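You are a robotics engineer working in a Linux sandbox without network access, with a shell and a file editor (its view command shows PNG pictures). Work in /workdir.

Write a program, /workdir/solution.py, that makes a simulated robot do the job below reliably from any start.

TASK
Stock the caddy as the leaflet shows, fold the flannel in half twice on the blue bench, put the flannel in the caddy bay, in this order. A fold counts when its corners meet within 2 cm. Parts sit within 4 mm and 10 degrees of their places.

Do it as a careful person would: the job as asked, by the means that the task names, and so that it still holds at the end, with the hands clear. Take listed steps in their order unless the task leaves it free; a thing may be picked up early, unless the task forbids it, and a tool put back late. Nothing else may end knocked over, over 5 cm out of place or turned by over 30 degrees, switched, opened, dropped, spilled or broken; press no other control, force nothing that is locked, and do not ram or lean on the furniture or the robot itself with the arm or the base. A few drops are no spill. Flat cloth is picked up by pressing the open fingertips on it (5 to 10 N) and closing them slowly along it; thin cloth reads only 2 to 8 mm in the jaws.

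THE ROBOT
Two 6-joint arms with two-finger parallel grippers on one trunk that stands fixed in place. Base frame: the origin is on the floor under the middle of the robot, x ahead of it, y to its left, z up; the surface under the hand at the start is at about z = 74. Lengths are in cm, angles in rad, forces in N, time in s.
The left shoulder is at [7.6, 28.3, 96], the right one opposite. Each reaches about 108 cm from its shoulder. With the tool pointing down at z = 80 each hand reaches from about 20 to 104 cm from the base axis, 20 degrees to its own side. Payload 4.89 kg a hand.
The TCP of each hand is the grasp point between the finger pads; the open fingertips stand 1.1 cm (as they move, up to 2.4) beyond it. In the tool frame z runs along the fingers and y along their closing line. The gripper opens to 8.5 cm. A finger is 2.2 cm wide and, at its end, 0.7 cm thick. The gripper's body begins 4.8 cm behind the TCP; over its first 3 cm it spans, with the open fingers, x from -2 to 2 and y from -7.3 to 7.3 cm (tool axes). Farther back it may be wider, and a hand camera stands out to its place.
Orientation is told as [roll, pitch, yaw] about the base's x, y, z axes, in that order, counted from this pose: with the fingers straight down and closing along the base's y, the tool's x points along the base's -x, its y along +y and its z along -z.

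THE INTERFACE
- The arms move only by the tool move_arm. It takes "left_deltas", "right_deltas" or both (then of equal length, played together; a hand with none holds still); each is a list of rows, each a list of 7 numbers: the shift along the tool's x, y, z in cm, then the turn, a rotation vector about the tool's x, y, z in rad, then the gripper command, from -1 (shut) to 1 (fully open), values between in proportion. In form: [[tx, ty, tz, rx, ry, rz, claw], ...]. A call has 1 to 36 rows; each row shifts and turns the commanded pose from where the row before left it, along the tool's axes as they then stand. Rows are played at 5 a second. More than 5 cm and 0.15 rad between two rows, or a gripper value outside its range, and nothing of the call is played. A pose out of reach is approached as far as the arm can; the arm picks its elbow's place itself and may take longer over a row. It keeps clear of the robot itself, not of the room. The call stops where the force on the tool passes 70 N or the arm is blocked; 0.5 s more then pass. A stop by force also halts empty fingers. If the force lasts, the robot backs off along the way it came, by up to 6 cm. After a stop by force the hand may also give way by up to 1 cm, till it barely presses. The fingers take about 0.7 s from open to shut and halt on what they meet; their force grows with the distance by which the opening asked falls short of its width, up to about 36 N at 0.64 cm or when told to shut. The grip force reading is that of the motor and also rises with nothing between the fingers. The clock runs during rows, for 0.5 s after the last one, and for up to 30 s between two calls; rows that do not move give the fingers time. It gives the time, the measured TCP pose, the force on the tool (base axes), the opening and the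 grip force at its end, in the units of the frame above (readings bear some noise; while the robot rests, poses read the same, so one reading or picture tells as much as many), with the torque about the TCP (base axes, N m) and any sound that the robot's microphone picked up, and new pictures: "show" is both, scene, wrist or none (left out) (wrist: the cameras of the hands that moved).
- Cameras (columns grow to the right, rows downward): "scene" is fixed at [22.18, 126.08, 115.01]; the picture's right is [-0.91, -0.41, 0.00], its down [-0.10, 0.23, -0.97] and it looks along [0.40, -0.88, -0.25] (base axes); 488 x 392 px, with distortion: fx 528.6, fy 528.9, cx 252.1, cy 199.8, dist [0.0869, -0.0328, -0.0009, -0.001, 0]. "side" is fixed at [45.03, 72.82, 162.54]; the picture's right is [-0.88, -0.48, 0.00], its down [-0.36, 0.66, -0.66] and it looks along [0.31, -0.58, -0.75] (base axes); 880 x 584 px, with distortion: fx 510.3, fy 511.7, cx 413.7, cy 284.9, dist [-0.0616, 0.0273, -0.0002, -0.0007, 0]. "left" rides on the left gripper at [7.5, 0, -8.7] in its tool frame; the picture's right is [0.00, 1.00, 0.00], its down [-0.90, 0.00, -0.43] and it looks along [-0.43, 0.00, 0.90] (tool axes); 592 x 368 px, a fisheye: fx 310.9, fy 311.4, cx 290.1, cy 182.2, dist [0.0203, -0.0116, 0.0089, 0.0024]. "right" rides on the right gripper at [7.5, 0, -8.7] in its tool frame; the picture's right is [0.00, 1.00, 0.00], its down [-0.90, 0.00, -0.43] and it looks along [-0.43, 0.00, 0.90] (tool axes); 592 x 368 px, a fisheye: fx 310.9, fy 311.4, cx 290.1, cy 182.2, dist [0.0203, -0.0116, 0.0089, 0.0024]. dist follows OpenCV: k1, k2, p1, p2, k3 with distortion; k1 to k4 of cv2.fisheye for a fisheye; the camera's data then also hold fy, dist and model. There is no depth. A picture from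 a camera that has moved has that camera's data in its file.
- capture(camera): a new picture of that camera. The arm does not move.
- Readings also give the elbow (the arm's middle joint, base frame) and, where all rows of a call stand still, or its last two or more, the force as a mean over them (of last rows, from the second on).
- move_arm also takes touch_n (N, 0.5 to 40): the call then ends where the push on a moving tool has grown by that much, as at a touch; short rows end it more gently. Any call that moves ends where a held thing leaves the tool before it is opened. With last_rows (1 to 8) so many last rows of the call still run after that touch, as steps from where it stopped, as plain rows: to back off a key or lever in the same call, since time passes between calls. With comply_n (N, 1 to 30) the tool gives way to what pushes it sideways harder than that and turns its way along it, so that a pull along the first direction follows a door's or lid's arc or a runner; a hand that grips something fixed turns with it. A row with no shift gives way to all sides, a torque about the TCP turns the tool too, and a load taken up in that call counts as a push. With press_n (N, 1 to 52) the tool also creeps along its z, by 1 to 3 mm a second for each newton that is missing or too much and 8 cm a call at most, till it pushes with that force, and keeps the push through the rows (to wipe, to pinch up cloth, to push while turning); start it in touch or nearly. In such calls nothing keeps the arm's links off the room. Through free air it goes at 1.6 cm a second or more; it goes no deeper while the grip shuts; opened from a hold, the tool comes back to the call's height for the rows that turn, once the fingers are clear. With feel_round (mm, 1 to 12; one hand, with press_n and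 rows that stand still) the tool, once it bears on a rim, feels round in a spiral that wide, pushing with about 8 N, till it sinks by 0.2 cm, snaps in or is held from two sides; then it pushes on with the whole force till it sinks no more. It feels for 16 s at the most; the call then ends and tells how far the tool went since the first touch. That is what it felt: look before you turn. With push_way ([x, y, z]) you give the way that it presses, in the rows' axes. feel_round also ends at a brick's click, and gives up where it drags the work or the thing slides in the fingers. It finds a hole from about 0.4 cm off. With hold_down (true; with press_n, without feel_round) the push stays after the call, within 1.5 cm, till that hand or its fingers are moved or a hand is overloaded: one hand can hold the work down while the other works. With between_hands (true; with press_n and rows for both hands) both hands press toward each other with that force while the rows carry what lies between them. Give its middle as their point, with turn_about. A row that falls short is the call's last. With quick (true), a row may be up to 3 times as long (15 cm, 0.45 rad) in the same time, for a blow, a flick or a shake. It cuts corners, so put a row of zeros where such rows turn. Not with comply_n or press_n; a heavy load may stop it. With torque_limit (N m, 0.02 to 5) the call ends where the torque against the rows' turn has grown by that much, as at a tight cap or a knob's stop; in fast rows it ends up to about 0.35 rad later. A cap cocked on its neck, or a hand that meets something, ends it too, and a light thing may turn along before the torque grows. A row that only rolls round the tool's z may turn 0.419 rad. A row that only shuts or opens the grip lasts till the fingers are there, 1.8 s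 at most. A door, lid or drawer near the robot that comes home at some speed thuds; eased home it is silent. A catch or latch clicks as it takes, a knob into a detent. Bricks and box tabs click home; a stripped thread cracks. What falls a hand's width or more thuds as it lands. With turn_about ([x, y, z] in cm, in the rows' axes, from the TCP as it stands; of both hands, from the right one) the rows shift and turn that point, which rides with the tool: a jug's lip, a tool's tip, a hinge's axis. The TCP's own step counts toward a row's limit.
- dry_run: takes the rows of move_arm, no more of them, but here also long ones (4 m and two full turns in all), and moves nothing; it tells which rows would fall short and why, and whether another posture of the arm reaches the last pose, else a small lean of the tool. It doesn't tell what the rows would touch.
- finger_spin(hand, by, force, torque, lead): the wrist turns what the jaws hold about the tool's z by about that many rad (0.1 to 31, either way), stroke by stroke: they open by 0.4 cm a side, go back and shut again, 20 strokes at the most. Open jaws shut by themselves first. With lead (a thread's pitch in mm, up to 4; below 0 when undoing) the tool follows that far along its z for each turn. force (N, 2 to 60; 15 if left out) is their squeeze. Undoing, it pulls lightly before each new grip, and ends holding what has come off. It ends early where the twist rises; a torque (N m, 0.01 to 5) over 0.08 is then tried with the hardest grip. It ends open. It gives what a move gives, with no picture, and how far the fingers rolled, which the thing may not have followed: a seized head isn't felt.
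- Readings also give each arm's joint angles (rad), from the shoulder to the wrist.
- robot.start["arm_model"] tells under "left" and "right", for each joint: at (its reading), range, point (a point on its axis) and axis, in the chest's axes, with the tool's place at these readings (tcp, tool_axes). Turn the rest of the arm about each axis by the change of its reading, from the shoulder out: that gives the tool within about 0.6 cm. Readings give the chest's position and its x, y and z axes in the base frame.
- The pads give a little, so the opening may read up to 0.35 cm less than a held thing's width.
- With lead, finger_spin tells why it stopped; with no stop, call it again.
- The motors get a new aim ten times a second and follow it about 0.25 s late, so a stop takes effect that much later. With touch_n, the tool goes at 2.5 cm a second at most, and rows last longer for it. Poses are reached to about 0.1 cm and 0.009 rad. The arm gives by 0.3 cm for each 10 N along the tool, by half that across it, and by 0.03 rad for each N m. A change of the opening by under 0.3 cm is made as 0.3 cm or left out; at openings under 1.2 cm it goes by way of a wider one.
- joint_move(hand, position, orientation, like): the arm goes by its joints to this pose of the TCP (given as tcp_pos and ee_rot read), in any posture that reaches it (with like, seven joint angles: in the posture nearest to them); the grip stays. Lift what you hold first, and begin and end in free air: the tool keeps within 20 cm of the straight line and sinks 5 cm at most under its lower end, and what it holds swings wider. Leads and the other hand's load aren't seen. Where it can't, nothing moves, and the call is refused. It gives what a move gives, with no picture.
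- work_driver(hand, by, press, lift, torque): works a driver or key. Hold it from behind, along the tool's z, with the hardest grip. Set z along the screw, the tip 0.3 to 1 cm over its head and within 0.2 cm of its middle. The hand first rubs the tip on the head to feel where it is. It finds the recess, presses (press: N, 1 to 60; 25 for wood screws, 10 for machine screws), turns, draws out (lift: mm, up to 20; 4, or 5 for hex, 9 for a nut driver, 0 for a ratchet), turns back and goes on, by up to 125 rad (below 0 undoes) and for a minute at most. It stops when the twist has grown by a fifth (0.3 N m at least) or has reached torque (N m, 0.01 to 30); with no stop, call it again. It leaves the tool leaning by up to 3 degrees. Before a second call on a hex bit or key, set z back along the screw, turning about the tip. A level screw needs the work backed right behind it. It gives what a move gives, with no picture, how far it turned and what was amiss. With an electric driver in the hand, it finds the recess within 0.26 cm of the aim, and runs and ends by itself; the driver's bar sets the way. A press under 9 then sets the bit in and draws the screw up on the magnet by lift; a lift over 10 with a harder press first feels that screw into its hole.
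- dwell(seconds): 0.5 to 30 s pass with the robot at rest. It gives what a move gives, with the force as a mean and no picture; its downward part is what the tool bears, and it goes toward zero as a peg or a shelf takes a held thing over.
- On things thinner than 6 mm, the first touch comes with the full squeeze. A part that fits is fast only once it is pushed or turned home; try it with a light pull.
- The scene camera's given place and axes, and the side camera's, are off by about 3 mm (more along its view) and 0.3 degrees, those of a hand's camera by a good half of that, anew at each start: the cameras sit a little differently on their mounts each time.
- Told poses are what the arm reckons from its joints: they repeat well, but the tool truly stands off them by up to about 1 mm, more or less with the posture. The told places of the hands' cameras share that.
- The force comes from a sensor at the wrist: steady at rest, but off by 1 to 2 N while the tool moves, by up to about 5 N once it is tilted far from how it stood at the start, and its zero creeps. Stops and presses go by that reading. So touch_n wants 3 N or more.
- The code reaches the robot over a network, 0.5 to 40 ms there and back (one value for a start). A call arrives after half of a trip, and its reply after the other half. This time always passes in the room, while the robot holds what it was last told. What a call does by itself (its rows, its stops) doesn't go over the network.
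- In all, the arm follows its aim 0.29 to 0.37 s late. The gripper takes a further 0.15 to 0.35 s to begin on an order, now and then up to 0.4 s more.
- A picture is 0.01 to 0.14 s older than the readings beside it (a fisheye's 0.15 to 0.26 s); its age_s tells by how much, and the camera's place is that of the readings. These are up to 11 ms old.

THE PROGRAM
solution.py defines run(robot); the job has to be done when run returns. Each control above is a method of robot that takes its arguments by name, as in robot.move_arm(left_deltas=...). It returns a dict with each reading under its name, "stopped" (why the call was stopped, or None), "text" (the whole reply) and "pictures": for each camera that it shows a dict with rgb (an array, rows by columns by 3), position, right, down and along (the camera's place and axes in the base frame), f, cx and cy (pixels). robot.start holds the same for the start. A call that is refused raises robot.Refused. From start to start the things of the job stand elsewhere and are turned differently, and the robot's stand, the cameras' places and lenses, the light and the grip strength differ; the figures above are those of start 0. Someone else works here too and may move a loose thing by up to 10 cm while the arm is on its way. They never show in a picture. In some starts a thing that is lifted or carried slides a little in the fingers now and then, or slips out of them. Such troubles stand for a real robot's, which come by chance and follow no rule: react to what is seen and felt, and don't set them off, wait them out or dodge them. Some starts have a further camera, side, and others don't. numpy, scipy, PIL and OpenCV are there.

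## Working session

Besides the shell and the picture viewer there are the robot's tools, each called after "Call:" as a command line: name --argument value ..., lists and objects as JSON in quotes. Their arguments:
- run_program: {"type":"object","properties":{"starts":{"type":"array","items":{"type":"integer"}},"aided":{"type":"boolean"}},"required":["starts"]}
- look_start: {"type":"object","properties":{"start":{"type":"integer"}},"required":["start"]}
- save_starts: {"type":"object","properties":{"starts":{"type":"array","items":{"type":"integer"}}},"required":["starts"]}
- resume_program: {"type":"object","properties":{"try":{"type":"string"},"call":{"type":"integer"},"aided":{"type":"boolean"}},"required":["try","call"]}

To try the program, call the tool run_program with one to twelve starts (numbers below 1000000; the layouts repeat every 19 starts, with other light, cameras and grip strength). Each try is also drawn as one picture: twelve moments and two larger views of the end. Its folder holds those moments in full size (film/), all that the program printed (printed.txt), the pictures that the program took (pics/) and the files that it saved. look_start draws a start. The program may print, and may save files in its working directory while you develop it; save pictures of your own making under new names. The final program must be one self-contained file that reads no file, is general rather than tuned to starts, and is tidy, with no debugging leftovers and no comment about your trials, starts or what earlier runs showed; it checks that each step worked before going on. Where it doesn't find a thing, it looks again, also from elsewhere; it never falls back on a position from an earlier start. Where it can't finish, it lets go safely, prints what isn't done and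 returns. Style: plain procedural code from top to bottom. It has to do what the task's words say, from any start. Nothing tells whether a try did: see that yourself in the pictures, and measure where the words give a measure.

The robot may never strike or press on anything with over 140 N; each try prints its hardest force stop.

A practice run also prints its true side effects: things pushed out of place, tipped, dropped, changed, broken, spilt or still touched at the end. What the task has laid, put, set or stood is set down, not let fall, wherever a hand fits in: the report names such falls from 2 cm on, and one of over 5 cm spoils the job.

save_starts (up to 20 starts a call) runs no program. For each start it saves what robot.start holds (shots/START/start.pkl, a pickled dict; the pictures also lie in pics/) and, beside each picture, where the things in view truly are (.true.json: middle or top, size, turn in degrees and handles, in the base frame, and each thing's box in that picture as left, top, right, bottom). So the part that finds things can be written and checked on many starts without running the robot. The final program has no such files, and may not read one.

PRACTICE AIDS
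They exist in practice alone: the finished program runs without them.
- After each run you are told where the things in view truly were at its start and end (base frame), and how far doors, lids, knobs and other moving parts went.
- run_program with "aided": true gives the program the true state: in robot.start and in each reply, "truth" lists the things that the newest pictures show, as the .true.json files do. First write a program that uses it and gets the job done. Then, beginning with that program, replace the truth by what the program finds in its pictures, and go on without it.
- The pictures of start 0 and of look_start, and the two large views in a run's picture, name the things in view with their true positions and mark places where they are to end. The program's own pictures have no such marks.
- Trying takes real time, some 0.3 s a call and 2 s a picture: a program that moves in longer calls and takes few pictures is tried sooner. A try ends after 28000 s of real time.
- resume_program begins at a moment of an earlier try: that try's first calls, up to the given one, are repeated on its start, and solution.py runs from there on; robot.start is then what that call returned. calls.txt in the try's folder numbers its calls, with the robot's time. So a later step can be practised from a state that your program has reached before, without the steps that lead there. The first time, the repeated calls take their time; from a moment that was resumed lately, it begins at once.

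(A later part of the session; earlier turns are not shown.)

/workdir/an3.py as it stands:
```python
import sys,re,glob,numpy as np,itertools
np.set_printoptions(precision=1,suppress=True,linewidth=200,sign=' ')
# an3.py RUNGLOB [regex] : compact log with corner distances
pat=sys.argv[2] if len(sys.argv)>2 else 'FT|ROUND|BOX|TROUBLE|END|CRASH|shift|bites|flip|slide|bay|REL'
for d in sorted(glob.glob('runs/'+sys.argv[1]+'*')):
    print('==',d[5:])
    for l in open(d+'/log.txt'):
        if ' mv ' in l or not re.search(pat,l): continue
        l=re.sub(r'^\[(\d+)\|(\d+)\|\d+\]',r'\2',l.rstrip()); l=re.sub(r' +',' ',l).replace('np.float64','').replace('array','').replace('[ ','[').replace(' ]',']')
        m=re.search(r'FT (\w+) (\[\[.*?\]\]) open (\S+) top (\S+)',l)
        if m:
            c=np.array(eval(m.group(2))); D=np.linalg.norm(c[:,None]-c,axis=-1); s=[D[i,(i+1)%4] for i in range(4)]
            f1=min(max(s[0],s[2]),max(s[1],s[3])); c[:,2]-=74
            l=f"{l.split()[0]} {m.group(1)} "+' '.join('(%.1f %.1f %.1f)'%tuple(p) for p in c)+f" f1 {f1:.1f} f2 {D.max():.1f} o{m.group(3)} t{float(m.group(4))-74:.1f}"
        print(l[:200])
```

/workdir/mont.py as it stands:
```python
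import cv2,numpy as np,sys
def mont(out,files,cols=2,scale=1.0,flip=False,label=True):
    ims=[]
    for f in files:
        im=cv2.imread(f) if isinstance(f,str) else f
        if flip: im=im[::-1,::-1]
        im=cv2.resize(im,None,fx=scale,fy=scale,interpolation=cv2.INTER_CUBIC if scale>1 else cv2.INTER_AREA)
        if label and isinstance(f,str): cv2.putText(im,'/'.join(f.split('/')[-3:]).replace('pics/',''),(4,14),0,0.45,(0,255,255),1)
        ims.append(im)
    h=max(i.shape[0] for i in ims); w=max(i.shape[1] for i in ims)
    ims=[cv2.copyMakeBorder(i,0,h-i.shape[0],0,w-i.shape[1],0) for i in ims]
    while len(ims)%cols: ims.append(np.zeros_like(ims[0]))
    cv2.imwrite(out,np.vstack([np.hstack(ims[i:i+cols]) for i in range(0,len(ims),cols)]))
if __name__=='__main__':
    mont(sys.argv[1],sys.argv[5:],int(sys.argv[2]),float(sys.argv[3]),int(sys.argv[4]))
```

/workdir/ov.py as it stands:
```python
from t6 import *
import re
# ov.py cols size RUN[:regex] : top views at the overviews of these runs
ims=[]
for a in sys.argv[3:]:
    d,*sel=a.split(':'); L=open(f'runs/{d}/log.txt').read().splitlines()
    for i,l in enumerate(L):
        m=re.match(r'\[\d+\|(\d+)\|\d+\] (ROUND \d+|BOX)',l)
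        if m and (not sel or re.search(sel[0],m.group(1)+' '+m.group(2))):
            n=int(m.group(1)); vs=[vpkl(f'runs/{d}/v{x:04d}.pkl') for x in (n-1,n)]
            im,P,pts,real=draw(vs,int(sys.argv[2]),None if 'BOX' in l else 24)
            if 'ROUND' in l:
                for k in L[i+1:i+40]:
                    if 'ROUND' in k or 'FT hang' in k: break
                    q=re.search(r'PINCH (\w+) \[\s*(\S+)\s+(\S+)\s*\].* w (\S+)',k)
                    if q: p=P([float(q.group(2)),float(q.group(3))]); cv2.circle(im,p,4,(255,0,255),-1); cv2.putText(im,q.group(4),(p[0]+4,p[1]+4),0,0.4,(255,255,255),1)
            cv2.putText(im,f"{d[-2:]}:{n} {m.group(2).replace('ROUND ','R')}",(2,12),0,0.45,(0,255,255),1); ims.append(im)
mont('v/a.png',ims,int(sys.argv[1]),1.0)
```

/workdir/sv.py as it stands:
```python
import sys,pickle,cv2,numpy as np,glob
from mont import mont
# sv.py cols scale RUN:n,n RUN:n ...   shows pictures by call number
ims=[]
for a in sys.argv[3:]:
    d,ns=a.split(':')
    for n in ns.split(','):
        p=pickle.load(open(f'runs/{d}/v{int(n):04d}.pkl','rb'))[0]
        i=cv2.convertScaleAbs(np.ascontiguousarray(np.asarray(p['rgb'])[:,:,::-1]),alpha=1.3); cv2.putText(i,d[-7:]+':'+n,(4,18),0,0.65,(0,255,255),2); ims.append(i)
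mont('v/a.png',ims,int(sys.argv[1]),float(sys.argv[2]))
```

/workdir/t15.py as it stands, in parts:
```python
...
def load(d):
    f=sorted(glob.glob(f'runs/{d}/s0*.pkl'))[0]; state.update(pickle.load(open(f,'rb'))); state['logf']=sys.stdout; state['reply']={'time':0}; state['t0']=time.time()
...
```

View /workdir/v/a.png

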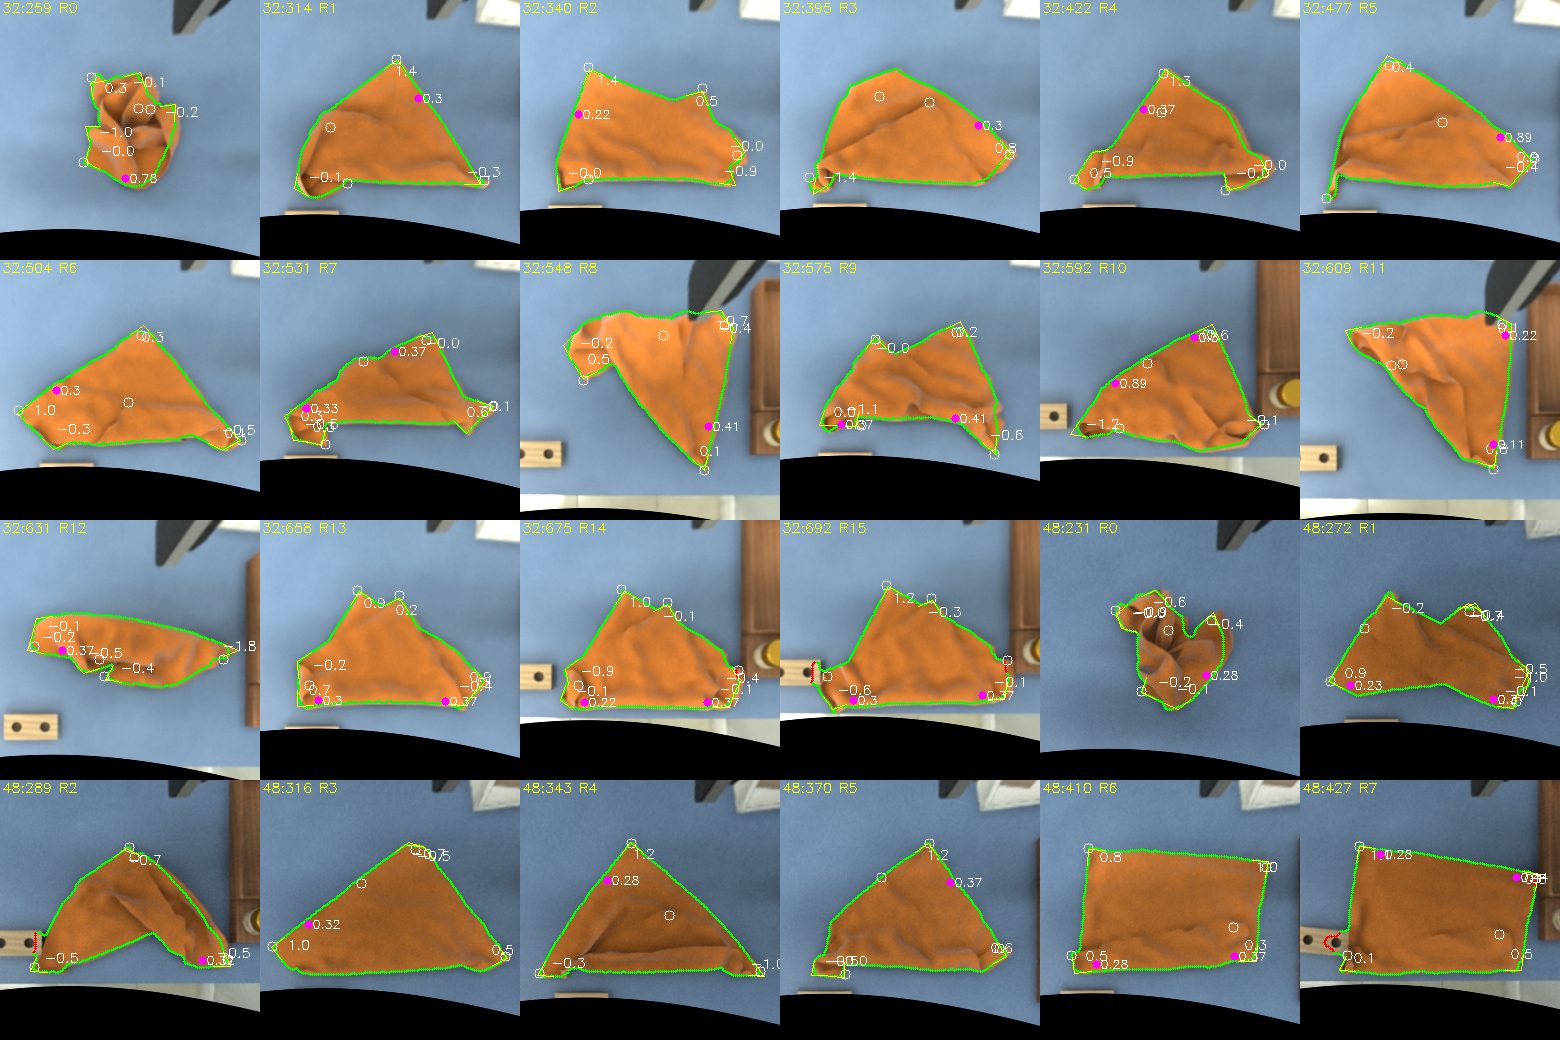

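```bash
cd /workdir; python3 ov.py 6 260 '038_start36:ROUND (1|2|3|5|11|12|13|14|15)$' '038_start41:ROUND ([1-9]|1[0-5])$' '038_start45:ROUND (1|2|3|13|14|15)$'
```

```text
(no output)
```

View /workdir/v/a.png

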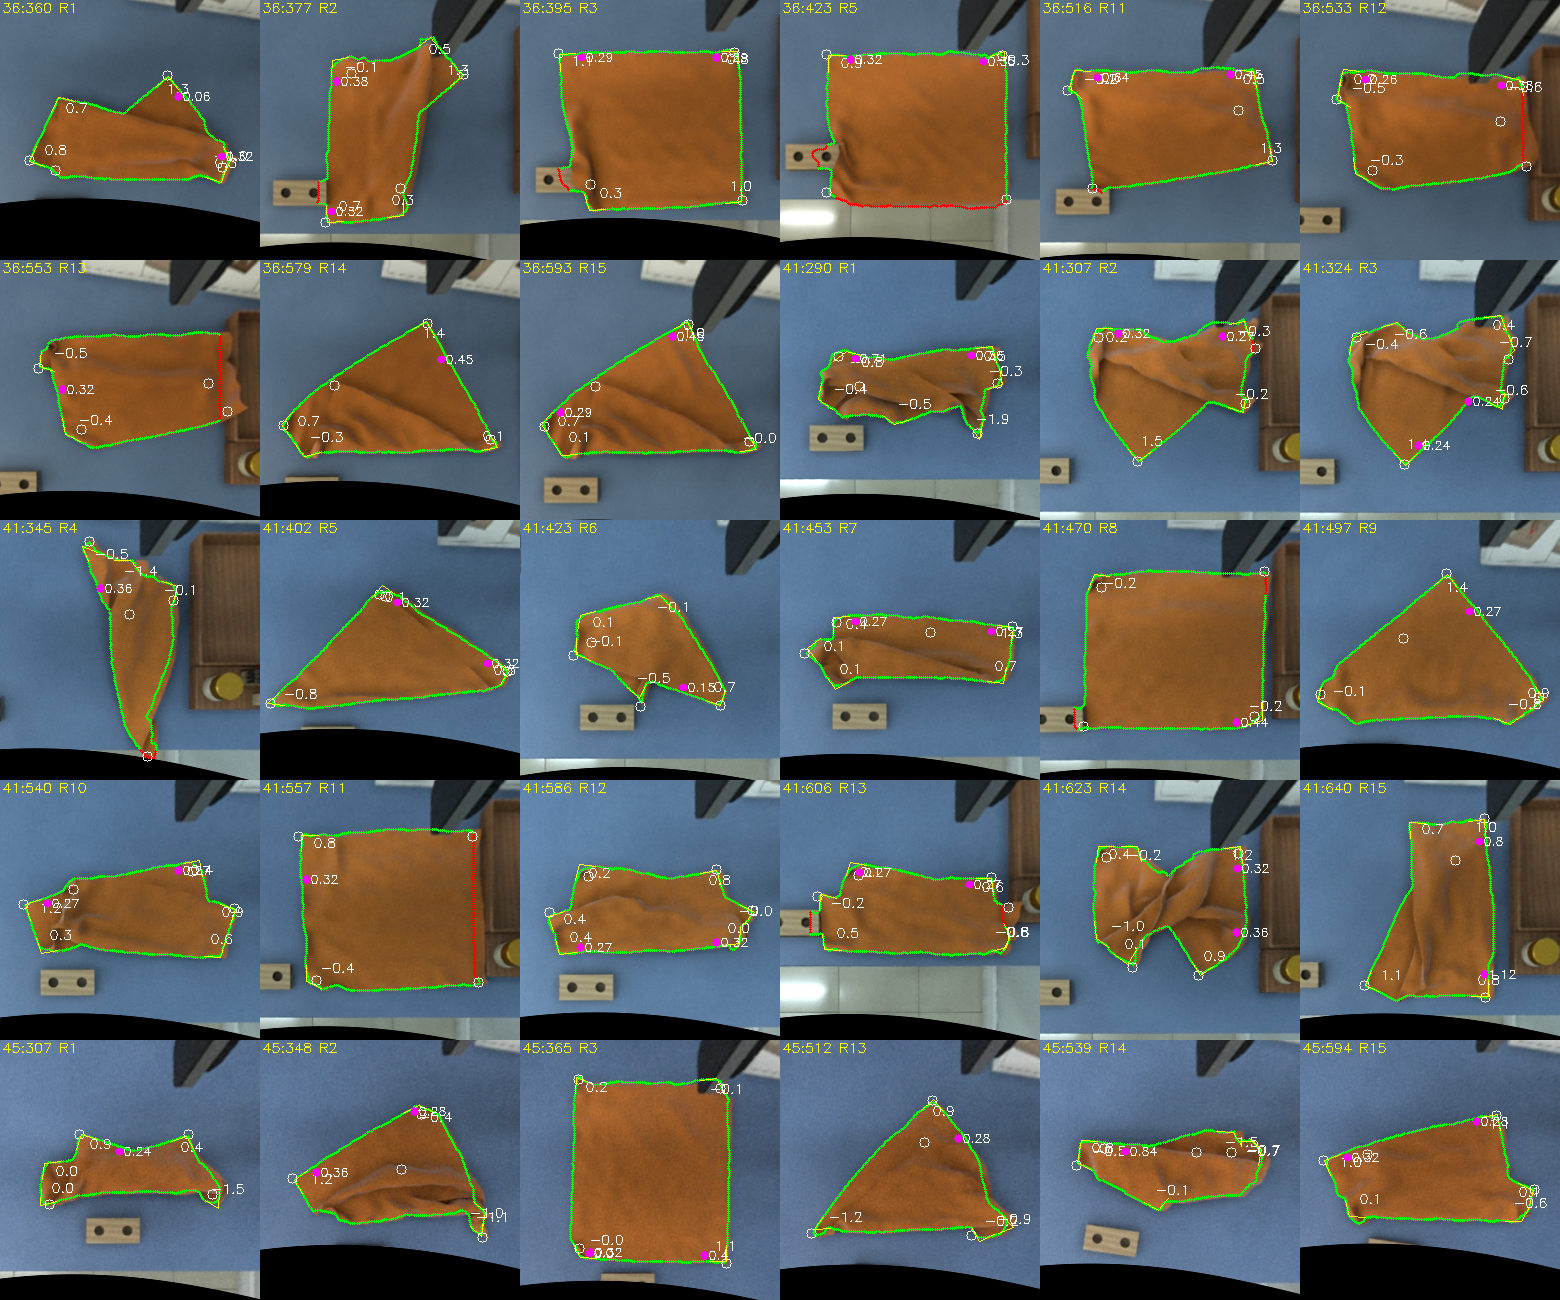

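```bash
cd /workdir; for a in "33 335" "35 312" "38 366" "48 500"; do set -- $a; python3 an3.py 038_start$1 'FT (overview|gripped|down|stroked|laid|inbay)|BOX|bites|shift|INBAY' | awk -v n=$2 '/==/||$1>=n' | sed 's/spots .*//' | cut -c1-140; done
```

```text
== 038_start33
335 overview (57.9 -23.7 -1.4) (86.5 -23.3 0.1) (86.5 9.7 0.3) (59.4 9.1 0.0) f1 28.6 f2 44.0 o0.95 t3.0
335 BOX 0 [72.04 -7.08 0.01 28.88 33.18] wrong 0.52 ragged 0.57 [0.36 1.81 0.43 0.07]
335 bites [0.73 2.26] 
341 gripped (57.8 -23.3 2.7) (86.3 -23.4 0.1) (86.5 9.7 0.3) (59.8 9.0 0.7) f1 28.6 f2 43.8 o0.95 t3.1
345 shift [-0.15 -0.07] 0.39
349 down (83.1 -23.1 4.4) (86.3 -23.4 0.1) (86.6 9.8 0.1) (84.9 9.4 1.2) f1 5.4 f2 33.4 o0.52 t4.4
353 stroked (86.2 -23.5 1.5) (86.4 -23.5 0.1) (86.5 9.7 0.1) (85.0 9.6 1.0) f1 1.8 f2 33.2 o0.52 t1.5
358 overview (86.2 -23.5 1.5) (86.4 -23.5 0.1) (86.5 9.7 0.1) (85.0 9.6 1.0) f1 1.8 f2 33.2 o0.52 t1.5
358 BOX 1 [79.21 -7.04 0. 14.39 33.65] wrong 0.65 ragged 0.18 [0.18 0.19 0.16 0.21]
369 overview (57.4 -11.7 0.0) (58.5 -11.9 -1.4) (90.8 -11.9 0.2) (90.6 -10.4 0.9) f1 1.8 f2 33.4 o0.5 t1.4
369 BOX 1 [74.2 -4.52 -0. 33.46 14.54] wrong 0.46 ragged 0.26 [0.23 0.16 0.3 0.05]
369 bites [2.84 2.6] 
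375 gripped (57.8 -11.4 2.7) (57.9 -11.9 2.4) (90.5 -11.8 0.2) (90.3 -10.3 1.0) f1 1.7 f2 32.8 o0.49 t2.8
379 shift [-0.34 0.18] 1.0
383 down (86.6 -11.4 4.0) (86.4 -11.8 3.9) (89.9 -12.0 0.3) (89.9 -10.6 0.7) f1 1.5 f2 5.0 o0.26 t4.4
387 stroked (90.4 -11.7 0.3) (89.9 -11.8 1.7) (90.0 -12.1 0.1) (90.2 -10.8 0.3) f1 1.5 f2 1.7 o0.26 t1.9
392 overview (90.4 -11.7 0.3) (89.9 -11.8 1.7) (90.0 -12.1 0.1) (90.2 -10.8 0.3) f1 1.5 f2 1.7 o0.26 t2.6
392 BOX 2 [82.5 -4.57 -0.04 16.97 14.84] wrong 0.47 ragged 0.17 [0.09 0.26 0.71 0.24]
404 overview (56.9 -9.5 0.0) (57.1 -9.0 1.7) (56.8 -9.0 -0.3) (57.7 -9.9 0.1) f1 1.8 f2 2.0 o0.27 t2.6
404 BOX 2 [67.93 -8.22 -0.78 14.93 17.01] wrong 0.51 ragged 0.52 [-0.2 0.37 0.52 0.08]
412 gripped (57.5 -9.4 3.1) (57.4 -8.8 3.4) (57.4 -9.0 2.7) (58.0 -9.9 2.3) f1 1.1 f2 1.7 o0.26 t3.4
419 laid (79.8 -32.3 4.9) (80.2 -31.8 5.1) (80.2 -31.8 4.6) (79.7 -32.8 4.0) f1 1.0 f2 1.6 o0.25 t5.1
423 stroked (78.2 -30.5 0.9) (78.8 -30.3 1.8) (78.2 -30.0 0.7) (78.3 -31.3 0.8) f1 1.3 f2 1.5 o0.26 t2.6
427 INBAY 235.75 [-8.24 -6.98] [8.03 7.79]
427 inbay (78.2 -30.5 0.9) (78.9 -30.6 2.3) (78.2 -30.0 0.7) (78.3 -31.3 0.8) f1 1.6 f2 1.8 o0.26 t2.6
== 038_start35
312 overview (85.6 -0.1 0.1) (86.0 -28.4 0.7) (53.0 -29.5 -1.3) (53.3 -0.2 -1.7) f1 29.3 f2 43.9 o0.97 t0.8
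312 BOX 0 [68.96 -14.7 0.01 33.05 29.09] wrong 0.31 ragged 0.43 [0.5 0.84 0.04 0.29]
312 bites [1.68 1.88] 
318 gripped (85.5 -0.2 0.1) (85.5 -28.6 0.7) (52.9 -29.2 2.6) (52.8 -0.4 2.5) f1 28.8 f2 43.7 o0.98 t2.6
322 shift [0.24 0.32] 0.46
326 down (85.7 -0.2 0.1) (85.5 -28.7 0.8) (83.5 -27.8 3.8) (82.6 -0.1 3.8) f1 4.8 f2 28.9 o0.49 t3.8
330 stroked (85.6 -0.2 0.1) (85.6 -28.9 0.6) (86.8 -28.2 0.3) (85.7 0.2 0.9) f1 1.4 f2 29.1 o0.51 t1.8
335 overview (85.6 -0.2 0.1) (85.6 -28.9 0.7) (86.8 -28.2 0.3) (85.7 0.2 0.9) f1 1.4 f2 29.1 o0.51 t1.8
335 BOX 1 [77.77 -14.54 0.04 16.5 29.58] wrong 0.18 ragged 0.35 [0.57 -0. 0.69 0.16]
346 overview (81.2 -18.9 0.1) (52.3 -17.9 -0.3) (52.7 -19.1 0.0) (81.6 -18.9 0.9) f1 1.3 f2 29.3 o0.5 t1.6
346 BOX 1 [66.83 -10.56 0.01 29.75 16.66] wrong 0.35 ragged 0.23 [0.3 0.22 -0.1 0.31]
346 bites [2.83 2.66] 
352 gripped (81.0 -18.7 0.1) (52.6 -17.6 2.7) (52.9 -18.8 2.5) (81.4 -18.7 1.0) f1 1.3 f2 28.9 o0.49 t2.9
356 shift [-0.17 0.46] 1.0
360 down (79.8 -18.8 0.1) (77.7 -16.9 4.2) (77.6 -18.1 3.7) (80.2 -18.7 1.0) f1 1.3 f2 5.0 o0.26 t4.3
364 stroked (79.8 -18.8 0.1) (80.8 -17.3 0.4) (80.3 -18.2 0.5) (80.3 -18.8 0.4) f1 1.0 f2 1.8 o0.26 t2.2
369 overview (79.8 -18.8 0.1) (80.4 -17.6 0.5) (80.3 -18.2 0.6) (80.2 -18.8 0.4) f1 0.6 f2 1.4 o0.26 t2.2
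369 BOX 2 [73.03 -10.12 0.03 14.5 17.07] wrong 0.57 ragged 0.22 [0.69 0.19 0.24 0.27]
380 overview (51.3 -12.3 -0.8) (51.7 -13.2 0.4) (51.3 -13.0 0.0) (50.9 -12.6 -0.2) f1 0.8 f2 1.6 o0.27 t2.2
380 BOX 2 [62.18 -13.31 -0.76 17.24 14.59] wrong 0.74 ragged 0.74 [-0.15 0.75 0.31 0.42]
388 gripped (52.1 -12.4 3.2) (52.2 -13.4 3.6) (52.1 -13.1 3.6) (51.8 -12.6 3.7) f1 0.6 f2 1.1 o0.26 t3.7
395 laid (75.5 -37.2 5.0) (74.8 -38.2 5.3) (75.0 -37.7 5.4) (75.3 -37.2 5.5) f1 0.5 f2 1.3 o0.26 t5.5
399 stroked (73.5 -35.0 0.6) (73.2 -36.2 1.1) (73.1 -35.8 1.0) (73.1 -35.0 0.8) f1 0.4 f2 1.3 o0.27 t2.6
403 INBAY 231.0 [-8.33 -8.69] [5.92 7.82]
403 inbay (73.5 -35.0 0.6) (73.4 -36.2 1.3) (73.1 -35.8 1.2) (73.1 -35.1 1.2) f1 0.7 f2 1.4 o0.27 t2.6
== 038_start38
366 overview (57.5 -29.2 -1.3) (57.6 -0.3 -0.7) (90.6 -0.2 0.4) (90.4 -28.9 0.1) f1 28.9 f2 44.0 o0.98 t0.7
366 BOX 0 [73.96 -14.55 -0. 32.65 28.93] wrong 0.47 ragged 0.25 [0.21 0.57 0.51 0.2]
366 bites [2.17 2.21] 
372 gripped (57.5 -28.9 2.7) (58.0 -0.2 2.4) (90.4 -0.2 0.4) (90.1 -29.1 0.1) f1 28.9 f2 43.7 o0.99 t2.7
376 shift [-0.15 0.02] 0.48
380 down (85.4 -28.6 4.1) (85.8 -0.1 3.5) (89.5 -0.2 0.5) (89.2 -29.1 0.1) f1 5.5 f2 29.4 o0.51 t4.1
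384 stroked (89.3 -29.0 0.3) (89.3 -0.3 0.4) (89.6 -0.2 0.2) (89.3 -29.1 0.1) f1 0.4 f2 28.9 o0.51 t1.2
389 overview (89.3 -29.0 0.3) (89.3 -0.3 0.4) (89.6 -0.2 0.2) (89.3 -29.1 0.1) f1 0.4 f2 28.9 o0.51 t1.2
389 BOX 1 [80.96 -14.5 -0.02 16.52 29.27] wrong 0.13 ragged 0.17 [0.22 0.24 0.39 0.46]
400 overview (86.5 -2.3 0.2) (58.0 -2.5 -0.8) (57.9 -1.9 -1.0) (86.6 -2.4 0.1) f1 0.6 f2 28.7 o0.5 t1.1
400 BOX 1 [71.99 -10.43 -0.02 29.11 16.33] wrong 0.29 ragged 0.20 [0.37 0.33 0.21 0.39]
400 bites [2.12 2.4] 
406 gripped (86.3 -2.4 0.2) (57.7 -2.6 2.7) (57.9 -2.3 2.4) (86.3 -2.5 0.1) f1 0.5 f2 28.7 o0.48 t3.0
410 shift [-0.16 -0.28] 1.0
414 down (85.3 -2.5 0.3) (82.2 -3.5 4.0) (82.1 -3.2 3.9) (85.4 -2.5 0.1) f1 0.3 f2 5.1 o0.25 t4.1
418 stroked (85.4 -2.5 0.3) (85.4 -3.3 0.9) (85.1 -2.8 0.8) (85.4 -2.5 0.1) f1 0.6 f2 1.1 o0.26 t2.3
423 overview (85.4 -2.5 0.3) (85.5 -3.3 0.9) (85.9 -3.6 0.9) (85.4 -2.5 0.1) f1 0.5 f2 1.4 o0.26 t2.3
423 BOX 2 [78.47 -10.89 -0.06 14.53 16.81] wrong 0.31 ragged 0.17 [0.26 0.42 0.05 0.72]
435 overview (56.6 -15.4 -1.3) (56.6 -14.7 0.4) (56.4 -14.3 0.4) (57.1 -15.4 -2.2) f1 1.0 f2 2.9 o0.27 t2.2
435 BOX 2 [67.06 -13.91 0.78 16.87 14.73] wrong 0.37 ragged 0.61 [0.51 0.06 0.17 0.34]
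443 gripped (57.0 -15.4 3.4) (57.1 -14.8 3.5) (57.1 -14.4 3.7) (58.5 -15.6 1.6) f1 2.4 f2 2.8 o0.25 t3.7
450 laid (80.1 -37.2 5.0) (80.7 -36.9 5.0) (80.9 -36.6 5.2) (80.7 -38.0 2.9) f1 2.3 f2 2.7 o0.24 t5.2
454 stroked (78.0 -34.9 0.8) (78.8 -34.8 1.4) (78.9 -34.8 1.6) (79.1 -36.3 0.6) f1 1.8 f2 1.8 o0.26 t2.6
458 INBAY 233.4375 [-8.2 -6.15] [8.55 8.35]
458 inbay (78.0 -34.9 0.8) (78.9 -34.8 1.5) (78.9 -34.8 1.7) (79.1 -36.3 0.6) f1 1.8 f2 1.9 o0.26 t2.6
== 038_start48
500 overview (91.1 -25.5 1.4) (64.2 -23.8 1.6) (62.9 7.6 0.7) (91.3 7.8 0.1) f1 28.4 f2 43.5 o0.97 t1.6
500 BOX 0 [76.96 -8.7 -0. 29.38 33.1] wrong 0.10 ragged 0.47 [0.65 0.54 -0.15 0.66]
500 bites [2.19 2.16] 
506 gripped (91.0 -25.6 1.4) (64.0 -23.7 1.3) (63.1 7.7 2.2) (91.3 7.8 0.1) f1 28.3 f2 43.5 o0.97 t2.3
510 shift [0.06 0.18] 0.38
514 down (91.0 -25.6 1.4) (88.4 -23.7 2.0) (87.5 7.7 3.3) (91.4 7.7 0.1) f1 5.0 f2 33.5 o0.51 t3.5
518 stroked (91.0 -25.6 1.4) (90.2 -24.0 0.2) (90.4 7.7 0.6) (91.5 7.8 0.1) f1 2.2 f2 33.4 o0.52 t1.6
523 overview (91.0 -25.6 1.4) (90.2 -24.0 0.3) (90.3 7.7 0.6) (91.5 7.8 0.1) f1 2.1 f2 33.4 o0.52 t1.6
523 BOX 1 [84.24 -8.79 0.01 14.52 33.57] wrong 0.57 ragged 0.15 [0.19 0.34 0.18 0.35]
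534 overview (95.8 3.8 1.4) (94.1 3.1 0.2) (62.4 3.8 0.3) (62.6 5.2 -0.2) f1 2.2 f2 33.4 o0.51 t1.5
534 BOX 1 [78.86 -2.42 -0.02 33.88 14.57] wrong 0.88 ragged 0.22 [0.01 0.34 0.2 0.25]
534 bites [2.68 3.25] 
540 gripped (95.5 3.6 1.4) (93.9 2.8 0.3) (62.4 3.3 3.0) (62.8 5.0 2.5) f1 2.1 f2 33.1 o0.5 t3.0
544 shift [0.08 -0.57] 1.0
548 down (94.8 3.9 1.0) (93.2 2.6 0.2) (90.8 1.7 4.5) (90.8 3.5 4.0) f1 2.2 f2 5.8 o0.24 t4.5
552 stroked (94.8 4.0 0.8) (93.1 2.5 0.2) (95.4 0.6 4.8) (95.0 3.1 3.8) f1 2.7 f2 5.5 o0.25 t4.8
557 overview (94.7 3.9 1.1) (93.1 2.5 0.2) (98.8 1.3 0.8) (97.4 3.4 0.9) f1 2.5 f2 5.9 o0.28 t3.0
557 BOX 2 [89.04 -3.12 -0.06 18.25 14.8] wrong 1.75 ragged 0.37 [0.54 0.07 0.4 1.16]
560 edge shift right -0.32 -0.27
574 edge shift left 0.02 0.06
584 edge shift right 0.06 0.11
591 laid (90.2 4.5 0.2) (77.0 17.1 1.4) (99.5 -2.3 1.1) (77.0 -20.6 0.7) f1 29.0 f2 37.7 o0.57 t3.5
```

```bash
cd /workdir; python3 - <<'E'
import pickle
p=pickle.load(open('runs/038_start33/v0427.pkl','rb'))
print([t for t in p[5] if t['name']=='flannel'])
p=pickle.load(open('runs/038_start40/v0057.pkl','rb'))
print([t for t in p[5] if t['name']!='flannel'])
E
python3 sv.py 3 0.9 038_start48:444,489,505,547,548,557 038_start37:341 038_start35:273 038_start45:365
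```

```text
[{'name': 'flannel', 'centre': [86.1, -37.4, 75.0], 'corners': [[94.3, -45.2, 74.7], [94.8, -30.5, 74.7], [78.2, -30.0, 74.7], [78.3, -44.8, 76.6]], 'top_z': 76.6, 'own_corners': [[78.2, -30.5, 74.9], [78.9, -30.6, 76.3], [78.2, -30.0, 74.7], [78.3, -31.3, 74.8]], 'lies_open': 0.26}]
[{'name': 'cream jar', 'centre': [65.9, -35.4, 76.8], 'size': [4.4, 4.4, 4.6], 'yaw': -116.0, 'tilt': 0, 'foot_top_z': [74.5, 79.1]}, {'name': 'welt brush', 'centre': [63.6, 42.3, 75.9], 'size': [9.0, 2.6, 3.8], 'yaw': 80.0, 'tilt': 0, 'foot_top_z': [74.0, 77.8]}, {'name': 'suede eraser', 'centre': [84.0, 29.5, 75.7], 'size': [4.8, 2.0, 3.4], 'yaw': 106.0, 'tilt': 0, 'foot_top_z': [74.0, 77.4]}, {'name': 'white dauber', 'centre': [64.5, 23.6, 76.9], 'size': [2.4, 2.4, 5.9], 'yaw': -138.0, 'tilt': 0, 'foot_top_z': [74.0, 79.9]}, {'name': 'red dauber', 'centre': [72.5, 29.5, 76.9], 'size': [2.4, 2.4, 5.9], 'yaw': 75.0, 'tilt': 0, 'foot_top_z': [74.0, 79.9]}, {'name': 'blue bench', 'top': [89.7, -9.7, 74.0], 'size': [118.0, 68.0], 'yaw': -90.0}, {'name': 'caddy bay', 'top': [81.2, -43.2, 74.5], 'size': [21.0, 21.4], 'yaw': -90.0}, {'name': 'dauber block', 'centre': [62.2, 7.3, 75.0], 'size': [9.5, 4.5, 2.0], 'yaw': -90.0, 'tilt': 0, 'foot_top_z': [74.0, 76.0]}, {'name': 'laces', 'centre': [67.2, 66.5, 74.9], 'size': [6.0, 3.0, 1.8], 'yaw': -85.0, 'tilt': 0, 'foot_top_z': [74.0, 75.8]}]Traceback (most recent call last):
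  File "/workdir/sv.py", line 8, in <module>
    p=pickle.load(open(f'runs/{d}/v{int(n):04d}.pkl','rb'))[0]
                  ~~~~^^^^^^^^^^^^^^^^^^^^^^^^^^^^^^^^^^^^
FileNotFoundError: [Errno 2] No such file or directory: 'runs/038_start48/v0548.pkl'
```

View /workdir/v/a.png

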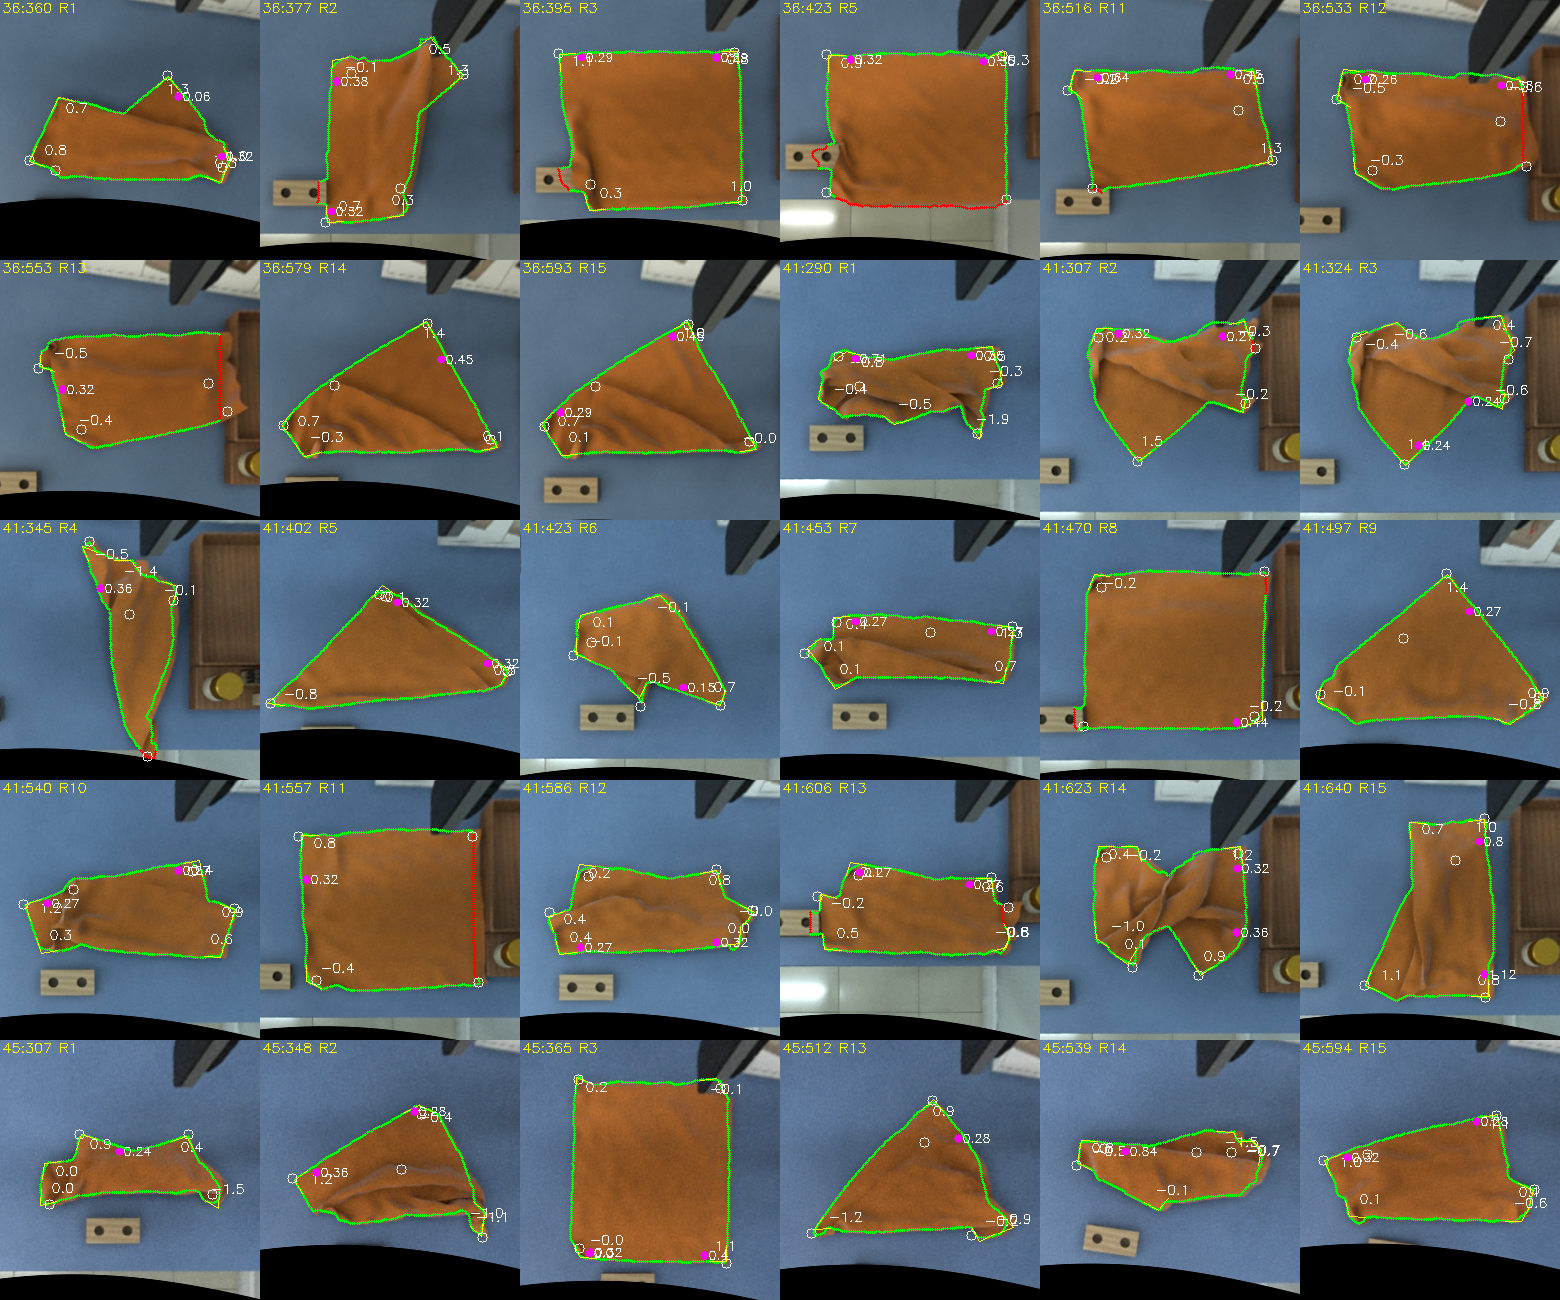

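```bash
cd /workdir; python3 sv.py 3 0.8 038_start48:489,504,505,546,547,557 038_start37:341 038_start35:273 038_start45:365 && echo ok
```

```text
ok
```

View /workdir/v/a.png

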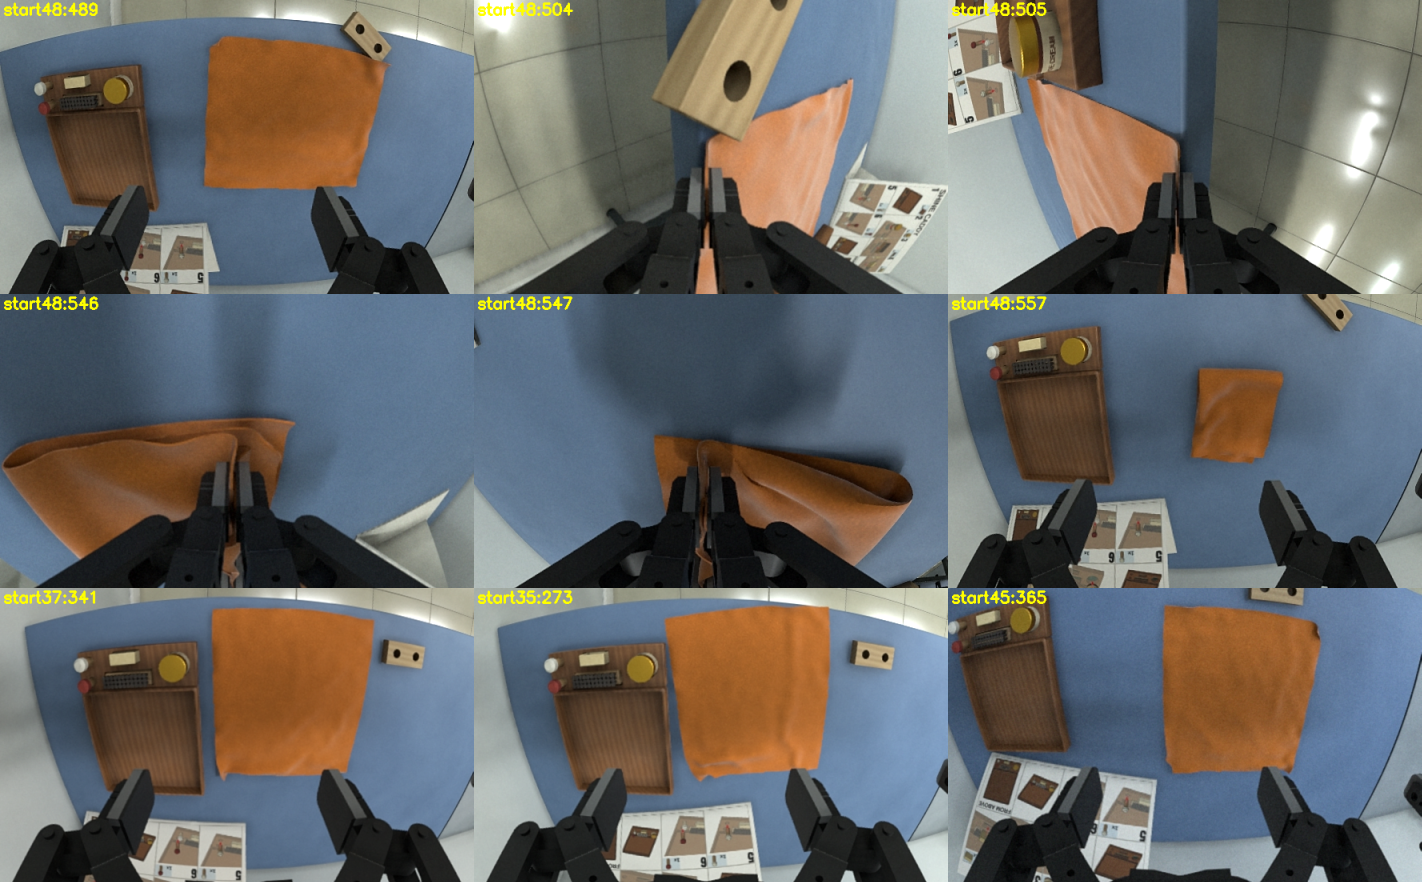

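```bash
cd /workdir; cat > t23.py <<'E'
import pickle,glob,sys,numpy as np
# t23.py RUNGLOB : when did the block / caddy / stocked parts move
for d in sorted(glob.glob('runs/'+sys.argv[1]+'*')):
    last={}; out=[]
    for f in sorted(glob.glob(d+'/v*.pkl')):
        T=pickle.load(open(f,'rb'))[5] or []
        for t in T:
            if t['name'] in('dauber block','caddy bay'):
                v=np.r_[(t.get('centre') or t['top'])[:2],t['yaw']]
                if t['name'] not in last or np.abs((v-last[t['name']])*[1,1,.2]).max()>0.25:
                    if t['name'] in last or 'block' in t['name']: out.append(f"{f[-8:-4]} {t['name'][:3]} {v}")
                    last[t['name']]=v
    print(d[5:],' | '.join(out))
E
python3 t23.py 038; cat runs/038_start48/printed.txt | tail -5; python3 an3.py 038_start48 'place|slide|ROUND|PINCH|SHORT' | awk '$1>=400 && $1<500' | cut -c1-170
```

```text
038_start32 0005 dau [ 72.2  12.3 -90. ]
038_start33 0002 dau [ 67.2  12.3 -90. ] | 0339 dau [ 67.7  12.5 -81. ]
038_start34 0002 dau [ 62.2  17.3 -90. ]
038_start35 0005 dau [ 62.2   7.3 -90. ]
038_start36 0002 dau [ 62.2  17.3 -90. ]
038_start37 0002 dau [ 62.2  17.3 -90. ]
038_start38 0005 dau [ 67.2   7.3 -90. ]
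038_start39 0002 dau [ 62.2  12.3 -90. ]
038_start40 0005 dau [ 62.2   7.3 -90. ]
038_start41 0005 dau [ 67.2  12.3 -90. ]
038_start45 0005 dau [ 67.2   7.3 -90. ] | 0462 dau [ 67.8   7.2 -98. ]
038_start48 0005 dau [ 72.2  12.3 -90. ] | 0426 dau [ 72.1  12.7 -96. ] | 0471 dau [  66.6   13.1 -125. ]
Stopped: the flannel is not folded. Not done: fold the flannel and put it in the bay.
400 PINCH right [75.75 -8.66] 3.6 h 0.15 w 0.76 23.6 ypl [-1.42 0.03 0.01]
400 place [80. 0.] angle -0.00 room 3.6 inside 14.0 strain 0.26 72
410 ROUND 6 folds 0 share 0.71 stale 2
417 PINCH left [79.02 10.56] 3.6 h 0.11 w 0.28 11.9 ypl [-1.51 0.04 0.]
417 PINCH right [80.5 -14.85] 3.6 h 0.06 w 0.37 6.1 ypl [1.6 0.04 0.]
417 place [68. -7.] angle -0.00 room 1.2 inside 2.0 strain 0.19 12
427 ROUND 7 folds 0 share 0.73 stale 0
434 PINCH left [87.96 2.24] 3.6 h 0.04 w 0.28 4.6 ypl [-1.7 -0.04 -0.06]
434 PINCH right [83.78 -22.8] 3.6 h -0.04 w 0.44 7.7 ypl [1.4 -0.03 0.]
434 place [96. -4.] angle 3.14 room 1.3 inside 2.0 strain 0.62 96
444 ROUND 8 folds 0 share 1.0 stale 1
451 PINCH left [96.64 8.7] 3.6 h 0.34 w 0.28 8.9 ypl [-1.24 0.09 -0.33]
451 PINCH right [96.2 -16.45] 3.6 h 0.17 w 0.23 3.8 ypl [1.11 0.07 0.19]
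451 place [96. 0.] angle 3.14 room 10.3 inside 2.0 strain 0.56 91
461 ROUND 9 folds 0 share 0.98 stale 0
461 slide -3.57 [83.3 0.78 -0.06 29.05 32.73] [76.5 -0.03 -0.]
472 ROUND 10 folds 0 share 0.95 stale 0
479 PINCH left [89.71 12.49] 3.6 h 0.0 w 0.28 8.0 ypl [-1.46 -0.03 -0.]
479 PINCH right [90.21 -12.8] 3.6 h -0.04 w 0.37 7.9 ypl [1.56 -0.03 0.]
479 place [96. 0.] angle -3.14 room 10.3 inside 2.0 strain 0.56 91
489 ROUND 11 folds 0 share 1.0 stale 1
489 slide -0.97 [83.31 1.15 -0.06 29.39 33.11] [76.65 -9.03 -0.]
```

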